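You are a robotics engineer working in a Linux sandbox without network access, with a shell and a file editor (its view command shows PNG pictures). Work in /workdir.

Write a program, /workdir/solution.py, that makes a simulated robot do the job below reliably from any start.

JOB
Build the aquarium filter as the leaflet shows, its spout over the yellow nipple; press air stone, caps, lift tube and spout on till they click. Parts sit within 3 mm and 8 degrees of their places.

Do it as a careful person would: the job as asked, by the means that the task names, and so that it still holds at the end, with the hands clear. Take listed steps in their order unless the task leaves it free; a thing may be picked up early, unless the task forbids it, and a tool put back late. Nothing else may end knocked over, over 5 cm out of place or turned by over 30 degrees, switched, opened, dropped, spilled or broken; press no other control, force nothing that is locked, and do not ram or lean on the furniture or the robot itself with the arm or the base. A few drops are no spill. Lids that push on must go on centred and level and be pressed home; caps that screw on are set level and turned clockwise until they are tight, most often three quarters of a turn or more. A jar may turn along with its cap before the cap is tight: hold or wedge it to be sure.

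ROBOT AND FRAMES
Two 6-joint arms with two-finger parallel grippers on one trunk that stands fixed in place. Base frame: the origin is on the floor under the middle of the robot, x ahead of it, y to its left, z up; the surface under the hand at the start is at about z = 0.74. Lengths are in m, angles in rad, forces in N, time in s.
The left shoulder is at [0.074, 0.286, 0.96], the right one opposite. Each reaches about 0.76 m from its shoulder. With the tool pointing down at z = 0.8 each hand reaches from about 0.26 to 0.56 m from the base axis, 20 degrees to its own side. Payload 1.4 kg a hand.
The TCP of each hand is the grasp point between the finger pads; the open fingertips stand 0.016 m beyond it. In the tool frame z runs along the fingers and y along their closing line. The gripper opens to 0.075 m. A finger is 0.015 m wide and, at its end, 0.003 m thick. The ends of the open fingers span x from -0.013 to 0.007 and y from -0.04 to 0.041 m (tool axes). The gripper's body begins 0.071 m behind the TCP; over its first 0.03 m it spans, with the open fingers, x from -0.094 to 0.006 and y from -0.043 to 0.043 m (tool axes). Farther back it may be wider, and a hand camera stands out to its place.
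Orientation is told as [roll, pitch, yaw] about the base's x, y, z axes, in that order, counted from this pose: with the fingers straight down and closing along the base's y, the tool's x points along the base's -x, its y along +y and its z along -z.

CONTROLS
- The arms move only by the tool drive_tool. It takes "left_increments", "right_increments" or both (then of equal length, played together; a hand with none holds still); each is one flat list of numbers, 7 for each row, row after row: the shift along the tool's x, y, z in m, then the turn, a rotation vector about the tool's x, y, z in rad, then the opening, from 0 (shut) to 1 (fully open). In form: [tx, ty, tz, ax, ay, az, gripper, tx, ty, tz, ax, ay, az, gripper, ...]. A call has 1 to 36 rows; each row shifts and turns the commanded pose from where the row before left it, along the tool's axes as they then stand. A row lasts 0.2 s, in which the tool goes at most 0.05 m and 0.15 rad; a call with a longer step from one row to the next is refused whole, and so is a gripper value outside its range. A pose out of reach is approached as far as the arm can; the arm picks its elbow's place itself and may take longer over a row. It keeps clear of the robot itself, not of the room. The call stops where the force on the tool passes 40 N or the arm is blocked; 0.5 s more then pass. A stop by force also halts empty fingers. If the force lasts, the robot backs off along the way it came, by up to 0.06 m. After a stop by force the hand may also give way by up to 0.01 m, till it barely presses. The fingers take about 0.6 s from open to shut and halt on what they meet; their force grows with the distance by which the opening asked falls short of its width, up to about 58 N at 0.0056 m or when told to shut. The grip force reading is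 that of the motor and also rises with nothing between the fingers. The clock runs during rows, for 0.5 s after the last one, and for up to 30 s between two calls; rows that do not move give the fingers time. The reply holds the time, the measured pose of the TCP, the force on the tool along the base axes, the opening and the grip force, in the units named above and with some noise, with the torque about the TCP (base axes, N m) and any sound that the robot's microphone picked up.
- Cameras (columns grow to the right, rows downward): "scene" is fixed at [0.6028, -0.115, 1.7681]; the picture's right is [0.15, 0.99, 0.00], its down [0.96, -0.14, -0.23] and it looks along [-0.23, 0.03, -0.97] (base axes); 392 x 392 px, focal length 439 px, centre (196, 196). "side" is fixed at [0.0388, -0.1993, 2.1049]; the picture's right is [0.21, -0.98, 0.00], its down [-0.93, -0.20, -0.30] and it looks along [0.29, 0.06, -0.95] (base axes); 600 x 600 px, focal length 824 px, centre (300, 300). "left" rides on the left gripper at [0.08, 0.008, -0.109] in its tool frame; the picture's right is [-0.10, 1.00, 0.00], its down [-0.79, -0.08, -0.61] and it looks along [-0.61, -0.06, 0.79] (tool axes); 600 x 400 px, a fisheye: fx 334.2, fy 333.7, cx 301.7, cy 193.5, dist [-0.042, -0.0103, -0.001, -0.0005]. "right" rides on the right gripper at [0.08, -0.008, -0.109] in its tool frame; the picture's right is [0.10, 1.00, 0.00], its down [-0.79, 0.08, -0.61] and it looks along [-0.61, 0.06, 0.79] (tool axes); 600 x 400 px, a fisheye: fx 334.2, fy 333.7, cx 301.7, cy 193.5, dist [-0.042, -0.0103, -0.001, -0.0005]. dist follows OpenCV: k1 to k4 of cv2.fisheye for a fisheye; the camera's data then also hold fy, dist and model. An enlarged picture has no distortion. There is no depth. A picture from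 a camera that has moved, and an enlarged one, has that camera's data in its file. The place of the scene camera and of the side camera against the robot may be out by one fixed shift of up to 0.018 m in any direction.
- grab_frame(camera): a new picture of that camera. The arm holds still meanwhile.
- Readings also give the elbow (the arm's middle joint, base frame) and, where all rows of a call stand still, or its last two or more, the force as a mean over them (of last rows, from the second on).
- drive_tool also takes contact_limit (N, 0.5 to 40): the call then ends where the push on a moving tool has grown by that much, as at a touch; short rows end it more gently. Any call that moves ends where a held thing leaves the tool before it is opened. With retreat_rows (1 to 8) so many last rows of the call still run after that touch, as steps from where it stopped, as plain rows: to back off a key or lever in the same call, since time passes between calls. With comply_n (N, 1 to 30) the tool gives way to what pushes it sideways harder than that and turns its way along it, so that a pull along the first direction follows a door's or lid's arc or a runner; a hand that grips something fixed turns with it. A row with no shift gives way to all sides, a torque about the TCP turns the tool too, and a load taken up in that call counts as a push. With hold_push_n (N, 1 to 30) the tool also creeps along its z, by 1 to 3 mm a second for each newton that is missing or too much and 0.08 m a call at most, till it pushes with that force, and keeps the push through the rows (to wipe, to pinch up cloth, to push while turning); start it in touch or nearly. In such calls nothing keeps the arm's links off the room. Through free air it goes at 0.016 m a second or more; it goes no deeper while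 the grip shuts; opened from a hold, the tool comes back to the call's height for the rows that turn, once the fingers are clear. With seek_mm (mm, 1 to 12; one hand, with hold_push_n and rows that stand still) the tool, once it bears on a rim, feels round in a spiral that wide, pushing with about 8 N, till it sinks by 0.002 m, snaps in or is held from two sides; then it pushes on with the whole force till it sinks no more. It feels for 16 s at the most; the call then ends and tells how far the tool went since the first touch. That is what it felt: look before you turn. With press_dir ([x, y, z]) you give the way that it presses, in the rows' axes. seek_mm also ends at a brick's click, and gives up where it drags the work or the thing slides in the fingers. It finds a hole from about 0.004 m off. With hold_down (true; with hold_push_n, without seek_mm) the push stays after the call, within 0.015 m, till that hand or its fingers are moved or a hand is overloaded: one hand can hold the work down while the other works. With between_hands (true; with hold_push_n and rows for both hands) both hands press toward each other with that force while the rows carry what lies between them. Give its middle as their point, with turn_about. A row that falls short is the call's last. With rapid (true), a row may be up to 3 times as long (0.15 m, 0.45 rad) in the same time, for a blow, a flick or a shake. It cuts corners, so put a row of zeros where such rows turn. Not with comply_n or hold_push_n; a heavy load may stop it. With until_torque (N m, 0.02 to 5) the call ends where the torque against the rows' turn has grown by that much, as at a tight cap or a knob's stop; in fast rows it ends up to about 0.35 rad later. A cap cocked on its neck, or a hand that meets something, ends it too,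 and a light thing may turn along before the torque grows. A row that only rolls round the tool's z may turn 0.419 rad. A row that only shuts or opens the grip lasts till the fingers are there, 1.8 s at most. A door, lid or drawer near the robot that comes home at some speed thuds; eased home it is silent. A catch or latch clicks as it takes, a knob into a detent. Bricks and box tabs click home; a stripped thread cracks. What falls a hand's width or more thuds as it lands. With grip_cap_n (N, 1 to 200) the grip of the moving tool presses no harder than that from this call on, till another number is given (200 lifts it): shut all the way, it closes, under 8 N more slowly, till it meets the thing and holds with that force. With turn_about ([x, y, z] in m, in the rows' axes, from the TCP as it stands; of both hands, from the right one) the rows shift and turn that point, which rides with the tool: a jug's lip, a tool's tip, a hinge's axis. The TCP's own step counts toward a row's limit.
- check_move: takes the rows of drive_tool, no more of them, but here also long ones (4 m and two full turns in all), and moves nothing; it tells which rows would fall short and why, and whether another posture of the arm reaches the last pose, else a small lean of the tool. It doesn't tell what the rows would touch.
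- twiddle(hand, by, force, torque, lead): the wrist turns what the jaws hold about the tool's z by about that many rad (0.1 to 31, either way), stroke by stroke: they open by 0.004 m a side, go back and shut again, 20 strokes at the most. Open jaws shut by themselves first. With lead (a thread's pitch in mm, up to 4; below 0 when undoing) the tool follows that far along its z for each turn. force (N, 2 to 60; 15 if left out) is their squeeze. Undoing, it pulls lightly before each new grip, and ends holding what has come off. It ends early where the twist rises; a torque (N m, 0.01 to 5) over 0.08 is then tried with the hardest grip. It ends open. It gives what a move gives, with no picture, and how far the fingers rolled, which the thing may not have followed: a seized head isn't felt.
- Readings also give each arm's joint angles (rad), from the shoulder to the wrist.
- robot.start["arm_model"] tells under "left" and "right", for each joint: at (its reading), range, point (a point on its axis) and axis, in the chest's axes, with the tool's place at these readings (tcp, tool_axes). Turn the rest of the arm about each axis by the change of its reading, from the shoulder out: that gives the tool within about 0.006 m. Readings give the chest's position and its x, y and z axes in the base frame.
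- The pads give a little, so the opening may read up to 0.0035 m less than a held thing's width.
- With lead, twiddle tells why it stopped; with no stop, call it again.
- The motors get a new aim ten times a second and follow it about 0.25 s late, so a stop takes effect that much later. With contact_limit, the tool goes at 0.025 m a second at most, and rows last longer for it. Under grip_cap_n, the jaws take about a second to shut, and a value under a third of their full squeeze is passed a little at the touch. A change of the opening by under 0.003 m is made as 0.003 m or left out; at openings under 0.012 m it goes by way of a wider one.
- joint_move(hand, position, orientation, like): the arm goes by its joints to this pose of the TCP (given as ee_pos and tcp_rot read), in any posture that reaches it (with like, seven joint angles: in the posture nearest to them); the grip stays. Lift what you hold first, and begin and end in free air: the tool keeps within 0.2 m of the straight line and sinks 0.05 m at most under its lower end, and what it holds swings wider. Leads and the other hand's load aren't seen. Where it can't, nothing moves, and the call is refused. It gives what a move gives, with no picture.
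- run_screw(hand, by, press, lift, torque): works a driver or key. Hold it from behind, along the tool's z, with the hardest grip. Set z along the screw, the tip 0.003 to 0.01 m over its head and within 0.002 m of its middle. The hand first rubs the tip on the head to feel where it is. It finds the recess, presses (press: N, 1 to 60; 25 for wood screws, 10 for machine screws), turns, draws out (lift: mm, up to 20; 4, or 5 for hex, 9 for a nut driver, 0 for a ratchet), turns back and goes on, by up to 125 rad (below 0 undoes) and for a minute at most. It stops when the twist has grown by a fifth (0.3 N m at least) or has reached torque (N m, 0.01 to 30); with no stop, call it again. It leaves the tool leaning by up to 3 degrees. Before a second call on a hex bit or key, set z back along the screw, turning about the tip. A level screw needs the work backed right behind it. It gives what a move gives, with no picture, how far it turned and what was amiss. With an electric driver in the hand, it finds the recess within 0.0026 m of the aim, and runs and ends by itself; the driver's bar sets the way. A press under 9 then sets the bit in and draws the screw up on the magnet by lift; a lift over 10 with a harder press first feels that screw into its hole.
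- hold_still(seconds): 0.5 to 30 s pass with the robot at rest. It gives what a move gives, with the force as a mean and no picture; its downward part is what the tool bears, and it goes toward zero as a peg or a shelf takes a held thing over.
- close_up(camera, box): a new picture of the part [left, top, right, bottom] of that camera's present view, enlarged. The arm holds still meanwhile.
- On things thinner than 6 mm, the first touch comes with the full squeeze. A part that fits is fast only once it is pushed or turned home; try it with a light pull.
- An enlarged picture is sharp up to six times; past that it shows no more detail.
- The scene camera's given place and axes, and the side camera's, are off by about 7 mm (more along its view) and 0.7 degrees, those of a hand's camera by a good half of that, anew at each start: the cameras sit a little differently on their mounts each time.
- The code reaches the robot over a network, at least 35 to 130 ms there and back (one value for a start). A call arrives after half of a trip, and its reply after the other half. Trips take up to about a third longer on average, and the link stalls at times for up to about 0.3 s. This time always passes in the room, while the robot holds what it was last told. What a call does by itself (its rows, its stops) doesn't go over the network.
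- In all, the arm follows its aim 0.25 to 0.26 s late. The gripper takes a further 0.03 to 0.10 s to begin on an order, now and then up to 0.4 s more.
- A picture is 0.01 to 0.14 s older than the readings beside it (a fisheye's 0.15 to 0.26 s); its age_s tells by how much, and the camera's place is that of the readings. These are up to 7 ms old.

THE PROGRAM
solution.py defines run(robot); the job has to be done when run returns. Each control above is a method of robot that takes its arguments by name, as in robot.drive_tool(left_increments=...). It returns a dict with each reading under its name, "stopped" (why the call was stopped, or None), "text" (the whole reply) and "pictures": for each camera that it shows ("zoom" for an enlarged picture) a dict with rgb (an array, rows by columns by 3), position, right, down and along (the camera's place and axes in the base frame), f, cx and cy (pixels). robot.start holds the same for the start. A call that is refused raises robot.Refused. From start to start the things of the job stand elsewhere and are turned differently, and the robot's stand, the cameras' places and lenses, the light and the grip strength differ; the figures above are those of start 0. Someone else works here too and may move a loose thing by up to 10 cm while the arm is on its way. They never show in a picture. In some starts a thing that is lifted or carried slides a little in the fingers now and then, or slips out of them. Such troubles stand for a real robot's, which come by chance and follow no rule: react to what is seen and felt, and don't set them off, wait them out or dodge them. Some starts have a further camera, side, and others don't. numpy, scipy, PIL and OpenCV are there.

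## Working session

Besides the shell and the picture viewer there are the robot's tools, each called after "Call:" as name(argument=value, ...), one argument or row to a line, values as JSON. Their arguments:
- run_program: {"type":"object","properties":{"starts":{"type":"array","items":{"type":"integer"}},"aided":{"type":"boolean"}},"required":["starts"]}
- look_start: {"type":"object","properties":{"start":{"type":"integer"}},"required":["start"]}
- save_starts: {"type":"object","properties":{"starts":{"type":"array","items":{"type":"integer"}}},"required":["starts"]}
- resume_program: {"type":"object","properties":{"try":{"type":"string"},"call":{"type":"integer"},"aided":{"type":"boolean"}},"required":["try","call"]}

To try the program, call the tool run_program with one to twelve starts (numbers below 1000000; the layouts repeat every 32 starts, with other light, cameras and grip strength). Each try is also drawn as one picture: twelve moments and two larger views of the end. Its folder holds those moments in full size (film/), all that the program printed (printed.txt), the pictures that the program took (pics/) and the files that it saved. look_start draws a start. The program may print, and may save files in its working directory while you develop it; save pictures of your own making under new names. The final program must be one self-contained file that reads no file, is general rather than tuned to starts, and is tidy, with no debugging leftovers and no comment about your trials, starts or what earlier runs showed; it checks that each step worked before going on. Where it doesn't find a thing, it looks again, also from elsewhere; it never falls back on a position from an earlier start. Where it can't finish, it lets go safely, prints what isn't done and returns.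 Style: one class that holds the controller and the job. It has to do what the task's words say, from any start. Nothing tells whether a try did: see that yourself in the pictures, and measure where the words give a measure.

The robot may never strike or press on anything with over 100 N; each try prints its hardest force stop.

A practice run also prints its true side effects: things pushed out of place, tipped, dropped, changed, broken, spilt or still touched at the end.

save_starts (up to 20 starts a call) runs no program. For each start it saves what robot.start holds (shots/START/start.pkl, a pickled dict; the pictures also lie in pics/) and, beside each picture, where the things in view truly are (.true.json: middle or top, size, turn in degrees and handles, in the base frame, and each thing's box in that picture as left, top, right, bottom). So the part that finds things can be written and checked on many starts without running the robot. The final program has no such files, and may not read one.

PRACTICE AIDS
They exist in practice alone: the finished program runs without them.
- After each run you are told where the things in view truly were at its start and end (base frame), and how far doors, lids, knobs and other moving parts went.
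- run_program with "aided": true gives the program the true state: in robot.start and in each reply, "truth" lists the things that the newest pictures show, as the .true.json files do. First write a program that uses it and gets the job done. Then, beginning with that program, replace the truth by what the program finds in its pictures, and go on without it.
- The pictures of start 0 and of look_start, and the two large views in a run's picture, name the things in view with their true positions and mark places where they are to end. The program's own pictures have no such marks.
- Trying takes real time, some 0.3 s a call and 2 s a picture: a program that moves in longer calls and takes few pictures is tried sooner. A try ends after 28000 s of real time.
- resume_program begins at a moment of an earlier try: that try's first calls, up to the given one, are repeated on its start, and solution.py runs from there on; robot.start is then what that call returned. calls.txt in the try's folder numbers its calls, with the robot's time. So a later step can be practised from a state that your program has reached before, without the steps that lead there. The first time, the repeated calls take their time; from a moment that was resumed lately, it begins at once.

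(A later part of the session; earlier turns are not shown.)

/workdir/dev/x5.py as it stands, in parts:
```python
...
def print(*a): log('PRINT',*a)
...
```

Call:
run_program(
  starts=[126,138,139,140,141,143,144,145,146,147,148,206],
)

```text
start 126: the program ran to its end; ended at 1023 s after 650 calls; force stops 0; side effects: none; picture: runs/033_start126/film.png
truly, at the start (base frame, m): green media cup middle [0.351, -0.067, 0.758], turned 173.0 degrees; ceramic filter ring middle [0.549, 0.348, 0.752], turned -132.0 degrees; green cup lid middle [0.444, 0.201, 0.747], turned 102.0 degrees; coarse black sponge middle [0.553, 0.244, 0.757], turned -30.0 degrees; fine blue sponge middle [0.382, 0.284, 0.752], turned 74.0 degrees; green media cup middle [0.569, -0.239, 0.758], turned 113.0 degrees; ceramic filter ring middle [0.469, -0.159, 0.752], turned -105.0 degrees; green cup lid middle [0.352, -0.155, 0.747], turned 59.0 degrees; coarse black sponge middle [0.313, -0.276, 0.757], turned 177.0 degrees; fine blue sponge middle [0.586, -0.025, 0.752], turned 111.0 degrees; black end cap middle [0.4, 0.015, 0.748], turned 94.0 degrees; black end cap middle [0.404, -0.231, 0.748], turned 146.0 degrees; blue air stone middle [0.489, -0.25, 0.747], turned 120.0 degrees; clear lift tube middle [0.351, 0.066, 0.755], turned 91.0 degrees; green outlet spout middle [0.691, -0.225, 0.755], turned 35.0 degrees; lavender soap middle [0.35, 0.555, 0.75], turned -86.0 degrees
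truly, at the end (base frame, m): green media cup middle [0.48, 0.1, 0.78], turned -165.0 degrees; ceramic filter ring middle [0.48, 0.1, 0.778], turned -162.0 degrees; green cup lid middle [0.48, 0.101, 0.799], turned 107.0 degrees; coarse black sponge middle [0.479, 0.101, 0.823], turned -63.0 degrees; fine blue sponge middle [0.48, 0.1, 0.853], turned 56.0 degrees; green media cup middle [0.479, -0.019, 0.78], turned 129.0 degrees; ceramic filter ring middle [0.479, -0.02, 0.778], turned -89.0 degrees; green cup lid middle [0.479, -0.019, 0.799], turned 76.0 degrees; coarse black sponge middle [0.479, -0.02, 0.823], turned -157.0 degrees; fine blue sponge middle [0.479, -0.02, 0.853], turned 66.0 degrees; black end cap middle [0.48, 0.1, 0.876], turned 79.0 degrees; black end cap middle [0.479, -0.02, 0.876], turned 163.0 degrees; blue air stone middle [0.48, 0.04, 0.789], turned -166.0 degrees; clear lift tube middle [0.48, 0.04, 0.835], turned -151.0 degrees; green outlet spout middle [0.47, 0.04, 0.915], turned -91.0 degrees; lavender soap middle [0.35, 0.555, 0.75], turned -86.0 degrees
Trying again: the cup is not where it was.
The filter is built.

start 138: the program ran to its end; ended at 1178 s after 740 calls; force stops 0; side effects: none; picture: runs/033_start138/film.png
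truly, at the start (base frame, m): green media cup middle [0.444, 0.191, 0.758], turned -37.0 degrees; ceramic filter ring middle [0.627, 0.206, 0.752], turned 171.0 degrees; green cup lid middle [0.536, 0.12, 0.747], turned -165.0 degrees; coarse black sponge middle [0.34, -0.058, 0.757], turned 158.0 degrees; fine blue sponge middle [0.35, 0.169, 0.752], turned 93.0 degrees; green media cup middle [0.349, -0.226, 0.758], turned 170.0 degrees; ceramic filter ring middle [0.378, 0.068, 0.752], turned 99.0 degrees; green cup lid middle [0.381, -0.378, 0.747], turned -53.0 degrees; coarse black sponge middle [0.599, -0.427, 0.757], turned 129.0 degrees; fine blue sponge middle [0.476, -0.3, 0.752], turned -97.0 degrees; black end cap middle [0.447, 0.058, 0.748], turned -110.0 degrees; black end cap middle [0.412, -0.244, 0.748], turned 91.0 degrees; blue air stone middle [0.545, -0.052, 0.747], turned -81.0 degrees; clear lift tube middle [0.592, -0.022, 0.755], turned -112.0 degrees; green outlet spout middle [0.581, -0.162, 0.755], turned 67.0 degrees; weighted filter base middle [0.48, -0.11, 0.81], turned -90.0 degrees
truly, at the end (base frame, m): green media cup middle [0.479, -0.05, 0.78], turned -73.0 degrees; ceramic filter ring middle [0.479, -0.05, 0.778], turned 150.0 degrees; green cup lid middle [0.479, -0.05, 0.799], turned -171.0 degrees; coarse black sponge middle [0.479, -0.05, 0.823], turned 134.0 degrees; fine blue sponge middle [0.479, -0.05, 0.853], turned 51.0 degrees; green media cup middle [0.48, -0.17, 0.78], turned 173.0 degrees; ceramic filter ring middle [0.48, -0.17, 0.778], turned 91.0 degrees; green cup lid middle [0.48, -0.169, 0.799], turned -38.0 degrees; coarse black sponge middle [0.48, -0.169, 0.823], turned 166.0 degrees; fine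 blue sponge middle [0.48, -0.169, 0.853], turned -84.0 degrees; black end cap middle [0.479, -0.05, 0.876], turned -124.0 degrees; black end cap middle [0.48, -0.17, 0.876], turned 122.0 degrees; clear lift tube middle [0.48, -0.11, 0.835], turned 136.0 degrees; green outlet spout middle [0.47, -0.11, 0.915], turned -89.0 degrees; lavender soap middle [0.35, 0.405, 0.75], turned -86.0 degrees; red mailer right front ear middle [0.324, 0.605, 0.741], turned to -0.0 degrees (shut 90.0, open 0.0)
truly, parts that move: red mailer right front ear turns from 90 (shut) to 0 (open) degrees: -0 at the start, -0 to -0 on the way, -0 at the end
Trying again: the base is not where it was.
Trying again: the base is not where it was.
The filter is built.

start 139: the program ran to its end; ended at 940 s after 562 calls; force stops 0; side effects: none; picture: runs/033_start139/film.png
truly, at the start (base frame, m): green media cup middle [0.439, 0.152, 0.758], turned -143.0 degrees; ceramic filter ring middle [0.502, 0.311, 0.752], turned -68.0 degrees; green cup lid middle [0.35, 0.042, 0.747], turned -93.0 degrees; coarse black sponge middle [0.562, 0.231, 0.757], turned -108.0 degrees; fine blue sponge middle [0.335, 0.128, 0.752], turned -77.0 degrees; green media cup middle [0.344, -0.275, 0.758], turned 165.0 degrees; ceramic filter ring middle [0.652, -0.266, 0.752], turned 162.0 degrees; green cup lid middle [0.382, -0.15, 0.747], turned 96.0 degrees; coarse black sponge middle [0.433, -0.239, 0.757], turned -1.0 degrees; fine blue sponge middle [0.582, 0.076, 0.752], turned 108.0 degrees; black end cap middle [0.297, 0.26, 0.748], turned 133.0 degrees; black end cap middle [0.55, -0.229, 0.748], turned -103.0 degrees; blue air stone middle [0.381, 0.23, 0.747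], turned 86.0 degrees; clear lift tube middle [0.354, -0.046, 0.755], turned 32.0 degrees; green outlet spout middle [0.553, -0.162, 0.755], turned -16.0 degrees; weighted filter base middle [0.48, -0.01, 0.81], turned -90.0 degrees
truly, at the end (base frame, m): green media cup middle [0.48, 0.05, 0.78], turned -151.0 degrees; ceramic filter ring middle [0.48, 0.05, 0.778], turned -105.0 degrees; green cup lid middle [0.48, 0.05, 0.799], turned -77.0 degrees; coarse black sponge middle [0.48, 0.049, 0.823], turned -152.0 degrees; fine blue sponge middle [0.48, 0.05, 0.853], turned -80.0 degrees; green media cup middle [0.48, -0.07, 0.78], turned 168.0 degrees; green cup lid middle [0.48, -0.07, 0.799], turned 97.0 degrees; coarse black sponge middle [0.48, -0.07, 0.823], turned 21.0 degrees; fine blue sponge middle [0.479, -0.07, 0.853], turned 143.0 degrees; black end cap middle [0.48, 0.05, 0.876], turned 150.0 degrees; black end cap middle [0.48, -0.07, 0.876], turned -73.0 degrees; clear lift tube middle [0.48, -0.01, 0.835], turned 179.0 degrees; green outlet spout middle [0.47, -0.01, 0.915], turned -90.0 degrees; lavender soap middle [0.35, 0.505, 0.75], turned -86.0 degrees; marigold seed box middle [0.45, 0.505, 0.749], turned -86.0 degrees; red mailer right inner wall middle [0.411, 0.626, 0.741], turned to 0.0 degrees (shut 90.0, open 0.0)
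truly, parts that move: red mailer right inner wall turns from 90 (shut) to 0 (open) degrees: 0 at the start, 0 to 0 on the way, 0 at the end
The filter is built.

start 140: the program ran to its end; ended at 1078 s after 640 calls; force stops 0; side effects: none; picture: runs/033_start140/film.png
truly, at the start (base frame, m): green media cup middle [0.411, -0.191, 0.758], turned 65.0 degrees; ceramic filter ring middle [0.325, 0.133, 0.752], turned 160.0 degrees; green cup lid middle [0.35, 0.255, 0.747], turned -9.0 degrees; coarse black sponge middle [0.435, 0.215, 0.757], turned 177.0 degrees; fine blue sponge middle [0.443, 0.315, 0.752], turned -8.0 degrees; green media cup middle [0.532, -0.321, 0.758], turned 6.0 degrees; ceramic filter ring middle [0.427, 0.138, 0.752], turned 152.0 degrees; green cup lid middle [0.31, -0.217, 0.747], turned -14.0 degrees; coarse black sponge middle [0.399, -0.294, 0.757], turned -148.0 degrees; fine blue sponge middle [0.524, -0.223, 0.752], turned 6.0 degrees; black end cap middle [0.342, -0.099, 0.748], turned 94.0 degrees; black end cap middle [0.584, -0.151, 0.748], turned 93.0 degrees; blue air stone middle [0.409, -0.05, 0.747], turned 77.0 degrees; clear lift tube middle [0.573, 0.298, 0.755], turned 73.0 degrees; green outlet spout middle [0.36, 0.048, 0.755], turned -161.0 degrees; weighted filter base middle [0.48, -0.01, 0.81], turned -90.0 degrees
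truly, at the end (base frame, m): green media cup middle [0.48, 0.05, 0.78], turned 94.0 degrees; ceramic filter ring middle [0.48, -0.07, 0.778], turned 129.0 degrees; green cup lid middle [0.481, 0.051, 0.799], turned -23.0 degrees; coarse black sponge middle [0.48, 0.05, 0.823], turned 164.0 degrees; fine blue sponge middle [0.48, 0.051, 0.853], turned -31.0 degrees; green media cup middle [0.481, -0.07, 0.78], turned 15.0 degrees; green cup lid middle [0.48, -0.07, 0.799], turned -29.0 degrees; coarse black sponge middle [0.48, -0.069, 0.823], turned -126.0 degrees; fine blue sponge middle [0.48, -0.07, 0.853], turned 22.0 degrees; black end cap middle [0.48, 0.05, 0.876], turned 116.0 degrees; black end cap middle [0.48, -0.07, 0.876], turned 80.0 degrees; clear lift tube middle [0.48, -0.01, 0.835], turned -167.0 degrees; green outlet spout middle [0.47, -0.01, 0.915], turned -90.0 degrees; lavender soap middle [0.35, 0.505, 0.75], turned -86.0 degrees; marigold seed box middle [0.45, 0.505, 0.749], turned -86.0 degrees; red mailer right inner wall middle [0.411, 0.626, 0.741], turned to 0.0 degrees (shut 90.0, open 0.0)
truly, parts that move: red mailer right inner wall turns from 90 (shut) to 0 (open) degrees: 0 at the start, 0 to 0 on the way, 0 at the end
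Trying again: the lid slipped out.
The filter is built.

start 141: the program ran to its end; ended at 1069 s after 683 calls; force stops 0; side effects: none; picture: runs/033_start141/film.png
truly, at the start (base frame, m): green media cup middle [0.351, 0.257, 0.758], turned -32.0 degrees; ceramic filter ring middle [0.567, 0.145, 0.752], turned -79.0 degrees; green cup lid middle [0.531, 0.323, 0.747], turned -33.0 degrees; coarse black sponge middle [0.745, 0.291, 0.757], turned -176.0 degrees; fine blue sponge middle [0.333, -0.072, 0.752], turned 102.0 degrees; green media cup middle [0.439, -0.194, 0.758], turned 168.0 degrees; ceramic filter ring middle [0.457, 0.128, 0.752], turned 170.0 degrees; green cup lid middle [0.318, -0.219, 0.747], turned -55.0 degrees; coarse black sponge middle [0.479, -0.336, 0.757], turned -121.0 degrees; fine blue sponge middle [0.657, -0.28, 0.752], turned 111.0 degrees; black end cap middle [0.565, -0.007, 0.748], turned 117.0 degrees; black end cap middle [0.275, -0.139, 0.748], turned -155.0 degrees; blue air stone middle [0.362, 0.03, 0.747], turned 87.0 degrees; clear lift tube middle [0.328, 0.09, 0.755], turned -7.0 degrees; green outlet spout middle [0.548, -0.152, 0.755], turned 39.0 degrees; lavender soap middle [0.35, 0.505, 0.75], turned -86.0 degrees
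truly, at the end (base frame, m): green media cup middle [0.48, 0.05, 0.78], turned -5.0 degrees; ceramic filter ring middle [0.48, 0.051, 0.778], turned -86.0 degrees; green cup lid middle [0.48, 0.05, 0.799], turned -64.0 degrees; coarse black sponge middle [0.48, 0.05, 0.823], turned 161.0 degrees; fine blue sponge middle [0.48, 0.05, 0.853], turned 117.0 degrees; green media cup middle [0.48, -0.07, 0.78], turned -176.0 degrees; ceramic filter ring middle [0.48, -0.069, 0.778], turned -171.0 degrees; green cup lid middle [0.48, -0.07, 0.799], turned -70.0 degrees; coarse black sponge middle [0.48, -0.069, 0.823], turned -105.0 degrees; fine blue sponge middle [0.48, -0.07, 0.853], turned 144.0 degrees; black end cap middle [0.48, 0.05, 0.876], turned 84.0 degrees; black end cap middle [0.48, -0.07, 0.876], turned 145.0 degrees; blue air stone middle [0.48, -0.01, 0.789], turned 150.0 degrees; clear lift tube middle [0.48, -0.01, 0.835], turned -179.0 degrees; green outlet spout middle [0.47, -0.01, 0.915], turned -90.0 degrees; lavender soap middle [0.35, 0.505, 0.75], turned -86.0 degrees
Trying again: the base is not where it was.
Trying again: the lid is not where it was.
The filter is built.

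start 143: the program ran to its end; ended at 1045 s after 634 calls; force stops 0; side effects: none; picture: runs/033_start143/film.png
truly, at the start (base frame, m): green media cup middle [0.541, 0.209, 0.758], turned -27.0 degrees; ceramic filter ring middle [0.445, 0.155, 0.752], turned 69.0 degrees; green cup lid middle [0.437, 0.255, 0.747], turned 28.0 degrees; coarse black sponge middle [0.622, 0.097, 0.757], turned -88.0 degrees; fine blue sponge middle [0.339, 0.224, 0.752], turned 72.0 degrees; green media cup middle [0.605, -0.121, 0.758], turned -32.0 degrees; ceramic filter ring middle [0.425, 0.065, 0.752], turned -32.0 degrees; green cup lid middle [0.544, -0.239, 0.747], turned -115.0 degrees; coarse black sponge middle [0.43, -0.286, 0.757], turned 77.0 degrees; fine blue sponge middle [0.706, -0.28, 0.752], turned -50.0 degrees; black end cap middle [0.343, 0.138, 0.748], turned 113.0 degrees; black end cap middle [0.445, -0.043, 0.748], turned -132.0 degrees; blue air stone middle [0.735, 0.285, 0.747], turned -55.0 degrees; clear lift tube middle [0.443, 0.382, 0.755], turned -72.0 degrees; green outlet spout middle [0.441, -0.111, 0.755], turned 131.0 degrees; weighted filter base middle [0.53, 0.04, 0.81], turned -90.0 degrees
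truly, at the end (base frame, m): green media cup middle [0.53, 0.101, 0.78], turned -60.0 degrees; green cup lid middle [0.53, 0.1, 0.799], turned 10.0 degrees; coarse black sponge middle [0.53, 0.1, 0.823], turned -103.0 degrees; fine blue sponge middle [0.53, 0.1, 0.853], turned 54.0 degrees; green media cup middle [0.53, -0.02, 0.78], turned -31.0 degrees; green cup lid middle [0.53, -0.02, 0.799], turned -86.0 degrees; coarse black sponge middle [0.53, -0.02, 0.823], turned 105.0 degrees; fine blue sponge middle [0.529, -0.02, 0.853], turned -10.0 degrees; black end cap middle [0.53, 0.1, 0.876], turned 113.0 degrees; black end cap middle [0.53, -0.02, 0.876], turned -132.0 degrees; blue air stone middle [0.53, 0.04, 0.789], turned 175.0 degrees; clear lift tube middle [0.53, 0.04, 0.835], turned 120.0 degrees; green outlet spout middle [0.52, 0.04, 0.915], turned -90.0 degrees; lavender soap middle [0.4, 0.555, 0.75], turned -86.0 degrees; marigold seed box middle [0.5, 0.555, 0.749], turned -86.0 degrees; red mailer right front ear middle [0.374, 0.755, 0.741], turned to -0.0 degrees (shut 90.0, open 0.0)
truly, parts that move: red mailer right front ear turns from 90 (shut) to 0 (open) degrees: -0 at the start, -0 to -0 on the way, -0 at the end
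The filter is built.

start 144: the program ran to its end; ended at 1009 s after 611 calls; force stops 0; side effects: none; picture: runs/033_start144/film.png
truly, at the start (base frame, m): green media cup middle [0.435, 0.187, 0.758], turned 77.0 degrees; ceramic filter ring middle [0.35, 0.186, 0.752], turned 100.0 degrees; green cup lid middle [0.548, 0.28, 0.747], turned 129.0 degrees; coarse black sponge middle [0.641, -0.076, 0.757], turned -117.0 degrees; fine blue sponge middle [0.37, 0.286, 0.752], turned -59.0 degrees; green media cup middle [0.567, -0.26, 0.758], turned 175.0 degrees; ceramic filter ring middle [0.356, -0.065, 0.752], turned 152.0 degrees; green cup lid middle [0.345, -0.292, 0.747], turned -63.0 degrees; coarse black sponge middle [0.542, -0.16, 0.757], turned -178.0 degrees; fine blue sponge middle [0.453, -0.305, 0.752], turned -110.0 degrees; black end cap middle [0.348, 0.036, 0.748], turned 143.0 degrees; black end cap middle [0.478, -0.227, 0.748], turned 44.0 degrees; blue air stone middle [0.351, -0.147, 0.747], turned 158.0 degrees; clear lift tube middle [0.566, 0.149, 0.755], turned -38.0 degrees; green outlet spout middle [0.419, 0.046, 0.755], turned 55.0 degrees; weighted filter base middle [0.53, -0.01, 0.81], turned -90.0 degrees
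truly, at the end (base frame, m): green media cup middle [0.53, 0.05, 0.78], turned 86.0 degrees; green cup lid middle [0.529, 0.05, 0.799], turned 101.0 degrees; coarse black sponge middle [0.53, 0.05, 0.823], turned -105.0 degrees; fine blue sponge middle [0.529, 0.05, 0.853], turned -104.0 degrees; green media cup middle [0.532, -0.07, 0.78], turned -149.0 degrees; green cup lid middle [0.532, -0.07, 0.799], turned -46.0 degrees; coarse black sponge middle [0.531, -0.07, 0.823], turned -157.0 degrees; fine blue sponge middle [0.531, -0.07, 0.853], turned -79.0 degrees; black end cap middle [0.529, 0.05, 0.876], turned 158.0 degrees; black end cap middle [0.531, -0.07, 0.876], turned 45.0 degrees; clear lift tube middle [0.53, -0.01, 0.835], turned 151.0 degrees; green outlet spout middle [0.52, -0.01, 0.915], turned -88.0 degrees; lavender soap middle [0.4, 0.505, 0.75], turned -86.0 degrees; marigold seed box middle [0.5, 0.505, 0.749], turned -86.0 degrees; red mailer right front ear middle [0.374, 0.705, 0.741], turned to -0.0 degrees (shut 90.0, open 0.0); red mailer right inner wall middle [0.461, 0.626, 0.741], turned to 0.0 degrees (shut 90.0, open 0.0)
truly, parts that move: red mailer right front ear turns from 90 (shut) to 0 (open) degrees: -0 at the start, -0 to -0 on the way, -0 at the end; red mailer right inner wall turns from 90 (shut) to 0 (open) degrees: 0 at the start, 0 to 0 on the way, 0 at the end
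The filter is built.

start 145: the program ran to its end; ended at 1114 s after 710 calls; force stops 0; side effects: none; picture: runs/033_start145/film.png
truly, at the start (base frame, m): green media cup middle [0.555, 0.144, 0.758], turned -120.0 degrees; ceramic filter ring middle [0.363, -0.025, 0.752], turned -2.0 degrees; green cup lid middle [0.306, 0.322, 0.747], turned -144.0 degrees; coarse black sponge middle [0.689, 0.329, 0.757], turned -6.0 degrees; fine blue sponge middle [0.363, 0.084, 0.752], turned 168.0 degrees; green media cup middle [0.398, -0.25, 0.758], turned -19.0 degrees; ceramic filter ring middle [0.652, -0.302, 0.752], turned 12.0 degrees; green cup lid middle [0.395, 0.195, 0.747], turned 61.0 degrees; coarse black sponge middle [0.494, -0.258, 0.757], turned 82.0 degrees; fine blue sponge middle [0.57, -0.06, 0.752], turned -88.0 degrees; black end cap middle [0.489, 0.35, 0.748], turned -51.0 degrees; black end cap middle [0.532, -0.33, 0.748], turned 170.0 degrees; blue air stone middle [0.286, -0.099, 0.747], turned -52.0 degrees; clear lift tube middle [0.476, -0.139, 0.755], turned 141.0 degrees; green outlet spout middle [0.343, -0.13, 0.755], turned -104.0 degrees; weighted filter base middle [0.48, -0.01, 0.81], turned -90.0 degrees
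truly, at the end (base frame, m): green media cup middle [0.48, 0.05, 0.78], turned -96.0 degrees; green cup lid middle [0.48, 0.05, 0.799], turned 140.0 degrees; coarse black sponge middle [0.48, 0.051, 0.823], turned -35.0 degrees; fine blue sponge middle [0.479, 0.05, 0.853], turned 170.0 degrees; green media cup middle [0.48, -0.07, 0.78], turned -50.0 degrees; green cup lid middle [0.479, -0.07, 0.799], turned 14.0 degrees; coarse black sponge middle [0.48, -0.07, 0.823], turned 113.0 degrees; fine blue sponge middle [0.479, -0.07, 0.853], turned -87.0 degrees; black end cap middle [0.48, 0.05, 0.876], turned -72.0 degrees; black end cap middle [0.479, -0.07, 0.876], turned -176.0 degrees; blue air stone middle [0.48, -0.01, 0.789], turned 176.0 degrees; clear lift tube middle [0.48, -0.01, 0.835], turned -158.0 degrees; green outlet spout middle [0.47, -0.01, 0.915], turned -89.0 degrees; lavender soap middle [0.35, 0.505, 0.75], turned -86.0 degrees; marigold seed box middle [0.45, 0.505, 0.749], turned -86.0 degrees; red mailer right inner wall middle [0.411, 0.626, 0.741], turned to 0.0 degrees (shut 90.0, open 0.0)
truly, parts that move: red mailer right inner wall turns from 90 (shut) to 0 (open) degrees: 0 at the start, 0 to 0 on the way, 0 at the end
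Trying again: the lift tube is not where it was.
The filter is built.

start 146: the program ran to its end; ended at 1059 s after 627 calls; force stops 0; side effects: none; picture: runs/033_start146/film.png
truly, at the start (base frame, m): green media cup middle [0.368, 0.094, 0.758], turned 62.0 degrees; ceramic filter ring middle [0.525, 0.131, 0.752], turned -24.0 degrees; green cup lid middle [0.367, 0.259, 0.747], turned -77.0 degrees; coarse black sponge middle [0.577, 0.018, 0.757], turned -92.0 degrees; fine blue sponge middle [0.342, -0.171, 0.752], turned 163.0 degrees; green media cup middle [0.723, -0.382, 0.758], turned 19.0 degrees; ceramic filter ring middle [0.563, -0.269, 0.752], turned -171.0 degrees; green cup lid middle [0.318, -0.258, 0.747], turned 69.0 degrees; coarse black sponge middle [0.442, -0.397, 0.757], turned -5.0 degrees; fine blue sponge middle [0.593, -0.191, 0.752], turned -95.0 degrees; black end cap middle [0.347, -0.009, 0.748], turned -134.0 degrees; black end cap middle [0.41, -0.292, 0.748], turned -102.0 degrees; blue air stone middle [0.457, 0.024, 0.747], turned -51.0 degrees; clear lift tube middle [0.559, -0.084, 0.755], turned -86.0 degrees; green outlet spout middle [0.524, -0.374, 0.755], turned 100.0 degrees; weighted filter base middle [0.48, -0.11, 0.81], turned -90.0 degrees
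truly, at the end (base frame, m): green media cup middle [0.48, -0.049, 0.78], turned 49.0 degrees; ceramic filter ring middle [0.479, -0.05, 0.778], turned -50.0 degrees; green cup lid middle [0.48, -0.049, 0.799], turned -106.0 degrees; coarse black sponge middle [0.479, -0.049, 0.823], turned -53.0 degrees; fine blue sponge middle [0.479, -0.049, 0.853], turned 170.0 degrees; green media cup middle [0.48, -0.169, 0.78], turned 34.0 degrees; ceramic filter ring middle [0.48, -0.17, 0.778], turned -172.0 degrees; green cup lid middle [0.48, -0.17, 0.799], turned 83.0 degrees; coarse black sponge middle [0.48, -0.169, 0.823], turned 27.0 degrees; fine blue sponge middle [0.48, -0.17, 0.853], turned -141.0 degrees; black end cap middle [0.48, -0.05, 0.876], turned -149.0 degrees; black end cap middle [0.48, -0.17, 0.876], turned -87.0 degrees; blue air stone middle [0.48, -0.11, 0.789], turned -165.0 degrees; clear lift tube middle [0.48, -0.11, 0.835], turned -134.0 degrees; green outlet spout middle [0.47, -0.11, 0.915], turned -89.0 degrees; lavender soap middle [0.35, 0.405, 0.75], turned -86.0 degrees
The filter is built.

start 147: the program ran to its end; ended at 1146 s after 654 calls; force stops 0; side effects: none; picture: runs/033_start147/film.png
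truly, at the start (base frame, m): green media cup middle [0.386, 0.305, 0.758], turned -119.0 degrees; ceramic filter ring middle [0.674, 0.319, 0.752], turned 21.0 degrees; green cup lid middle [0.292, 0.255, 0.747], turned 125.0 degrees; coarse black sponge middle [0.563, 0.18, 0.757], turned 104.0 degrees; fine blue sponge middle [0.48, 0.273, 0.752], turned 144.0 degrees; green media cup middle [0.589, -0.111, 0.758], turned -37.0 degrees; ceramic filter ring middle [0.39, -0.084, 0.752], turned 113.0 degrees; green cup lid middle [0.377, -0.195, 0.747], turned -48.0 degrees; coarse black sponge middle [0.358, 0.025, 0.757], turned 148.0 degrees; fine blue sponge middle [0.452, -0.322, 0.752], turned -137.0 degrees; black end cap middle [0.442, 0.177, 0.748], turned -107.0 degrees; black end cap middle [0.36, -0.301, 0.748], turned -68.0 degrees; blue air stone middle [0.471, -0.216, 0.747], turned 115.0 degrees; clear lift tube middle [0.549, -0.195, 0.755], turned -75.0 degrees; green outlet spout middle [0.28, -0.174, 0.755], turned -134.0 degrees; weighted filter base middle [0.48, -0.01, 0.81], turned -90.0 degrees
truly, at the end (base frame, m): green media cup middle [0.48, 0.051, 0.78], turned -134.0 degrees; ceramic filter ring middle [0.48, 0.05, 0.778], turned -1.0 degrees; green cup lid middle [0.48, 0.051, 0.799], turned 156.0 degrees; coarse black sponge middle [0.48, 0.05, 0.823], turned 97.0 degrees; fine blue sponge middle [0.479, 0.05, 0.853], turned 118.0 degrees; green media cup middle [0.48, -0.069, 0.78], turned -64.0 degrees; ceramic filter ring middle [0.48, -0.07, 0.778], turned 115.0 degrees; green cup lid middle [0.479, -0.07, 0.799], turned -33.0 degrees; coarse black sponge middle [0.48, -0.07, 0.823], turned 133.0 degrees; fine blue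 sponge middle [0.48, -0.07, 0.853], turned -101.0 degrees; black end cap middle [0.48, 0.05, 0.876], turned -122.0 degrees; black end cap middle [0.48, -0.07, 0.876], turned -39.0 degrees; blue air stone middle [0.48, -0.01, 0.789], turned -157.0 degrees; clear lift tube middle [0.48, -0.01, 0.835], turned -71.0 degrees; green outlet spout middle [0.47, -0.01, 0.915], turned -90.0 degrees; lavender soap middle [0.35, 0.505, 0.75], turned -86.0 degrees
The filter is built.

start 148: the program ran to its end; ended at 1084 s after 662 calls; force stops 0; side effects: none; picture: runs/033_start148/film.png
truly, at the start (base frame, m): green media cup middle [0.415, 0.262, 0.758], turned 76.0 degrees; ceramic filter ring middle [0.312, 0.305, 0.752], turned 136.0 degrees; green cup lid middle [0.531, 0.482, 0.747], turned -41.0 degrees; coarse black sponge middle [0.587, 0.159, 0.757], turned -102.0 degrees; fine blue sponge middle [0.477, 0.384, 0.752], turned -114.0 degrees; green media cup middle [0.655, -0.226, 0.758], turned 35.0 degrees; ceramic filter ring middle [0.42, -0.122, 0.752], turned 78.0 degrees; green cup lid middle [0.27, 0.188, 0.747], turned -174.0 degrees; coarse black sponge middle [0.573, -0.115, 0.757], turned 174.0 degrees; fine blue sponge middle [0.455, -0.208, 0.752], turned -83.0 degrees; black end cap middle [0.688, 0.394, 0.748], turned 37.0 degrees; black end cap middle [0.399, 0.155, 0.748], turned 121.0 degrees; blue air stone middle [0.38, 0.074, 0.747], turned 86.0 degrees; clear lift tube middle [0.739, 0.411, 0.755], turned -44.0 degrees; green outlet spout middle [0.586, -0.01, 0.755], turned -162.0 degrees; weighted filter base middle [0.48, 0.09, 0.81], turned -90.0 degrees
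truly, at the end (base frame, m): green media cup middle [0.48, 0.151, 0.78], turned 75.0 degrees; ceramic filter ring middle [0.48, 0.15, 0.778], turned 65.0 degrees; green cup lid middle [0.48, 0.15, 0.799], turned -73.0 degrees; coarse black sponge middle [0.48, 0.15, 0.823], turned -89.0 degrees; fine blue sponge middle [0.48, 0.15, 0.853], turned -141.0 degrees; green media cup middle [0.48, 0.03, 0.78], turned 68.0 degrees; ceramic filter ring middle [0.479, 0.03, 0.778], turned 96.0 degrees; green cup lid middle [0.48, 0.03, 0.799], turned 140.0 degrees; coarse black sponge middle [0.479, 0.03, 0.823], turned -163.0 degrees; fine blue sponge middle [0.48, 0.03, 0.853], turned -47.0 degrees; black end cap middle [0.48, 0.15, 0.876], turned 4.0 degrees; black end cap middle [0.48, 0.03, 0.876], turned 165.0 degrees; blue air stone middle [0.48, 0.09, 0.789], turned 177.0 degrees; clear lift tube middle [0.48, 0.09, 0.835], turned -159.0 degrees; green outlet spout middle [0.47, 0.09, 0.915], turned -89.0 degrees; lavender soap middle [0.35, 0.605, 0.75], turned -86.0 degrees
The filter is built.

start 206: the program ran to its end; ended at 1095 s after 668 calls; force stops 0; side effects: none; picture: runs/033_start206/film.png
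truly, at the start (base frame, m): green media cup middle [0.434, 0.084, 0.758], turned 28.0 degrees; ceramic filter ring middle [0.693, 0.188, 0.752], turned 165.0 degrees; green cup lid middle [0.447, 0.219, 0.747], turned -40.0 degrees; coarse black sponge middle [0.427, -0.142, 0.757], turned 32.0 degrees; fine blue sponge middle [0.625, 0.083, 0.752], turned -137.0 degrees; green media cup middle [0.439, -0.429, 0.758], turned 86.0 degrees; ceramic filter ring middle [0.629, -0.213, 0.752], turned -18.0 degrees; green cup lid middle [0.449, -0.276, 0.747], turned -74.0 degrees; coarse black sponge middle [0.618, -0.106, 0.757], turned 1.0 degrees; fine blue sponge middle [0.57, -0.302, 0.752], turned 39.0 degrees; black end cap middle [0.427, -0.068, 0.748], turned -22.0 degrees; black end cap middle [0.777, -0.414, 0.748], turned 45.0 degrees; blue air stone middle [0.376, -0.256, 0.747], turned -10.0 degrees; clear lift tube middle [0.537, 0.113, 0.755], turned 86.0 degrees; green outlet spout middle [0.535, -0.396, 0.755], turned 171.0 degrees; lavender soap middle [0.4, 0.405, 0.75], turned -86.0 degrees
truly, at the end (base frame, m): green media cup middle [0.53, -0.05, 0.78], turned -22.0 degrees; ceramic filter ring middle [0.53, -0.049, 0.778], turned 158.0 degrees; green cup lid middle [0.53, -0.05, 0.799], turned -73.0 degrees; coarse black sponge middle [0.529, -0.17, 0.823], turned 30.0 degrees; fine blue sponge middle [0.53, -0.05, 0.853], turned -159.0 degrees; green media cup middle [0.53, -0.17, 0.78], turned 113.0 degrees; ceramic filter ring middle [0.53, -0.17, 0.778], turned -25.0 degrees; green cup lid middle [0.529, -0.17, 0.799], turned -68.0 degrees; coarse black sponge middle [0.53, -0.049, 0.823], turned 23.0 degrees; fine blue sponge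 middle [0.53, -0.17, 0.853], turned 46.0 degrees; black end cap middle [0.53, -0.05, 0.876], turned -50.0 degrees; black end cap middle [0.53, -0.17, 0.876], turned 104.0 degrees; blue air stone middle [0.53, -0.11, 0.789], turned 150.0 degrees; clear lift tube middle [0.53, -0.11, 0.835], turned 120.0 degrees; green outlet spout middle [0.52, -0.11, 0.915], turned -90.0 degrees; lavender soap middle [0.4, 0.405, 0.75], turned -86.0 degrees
The filter is built.
```

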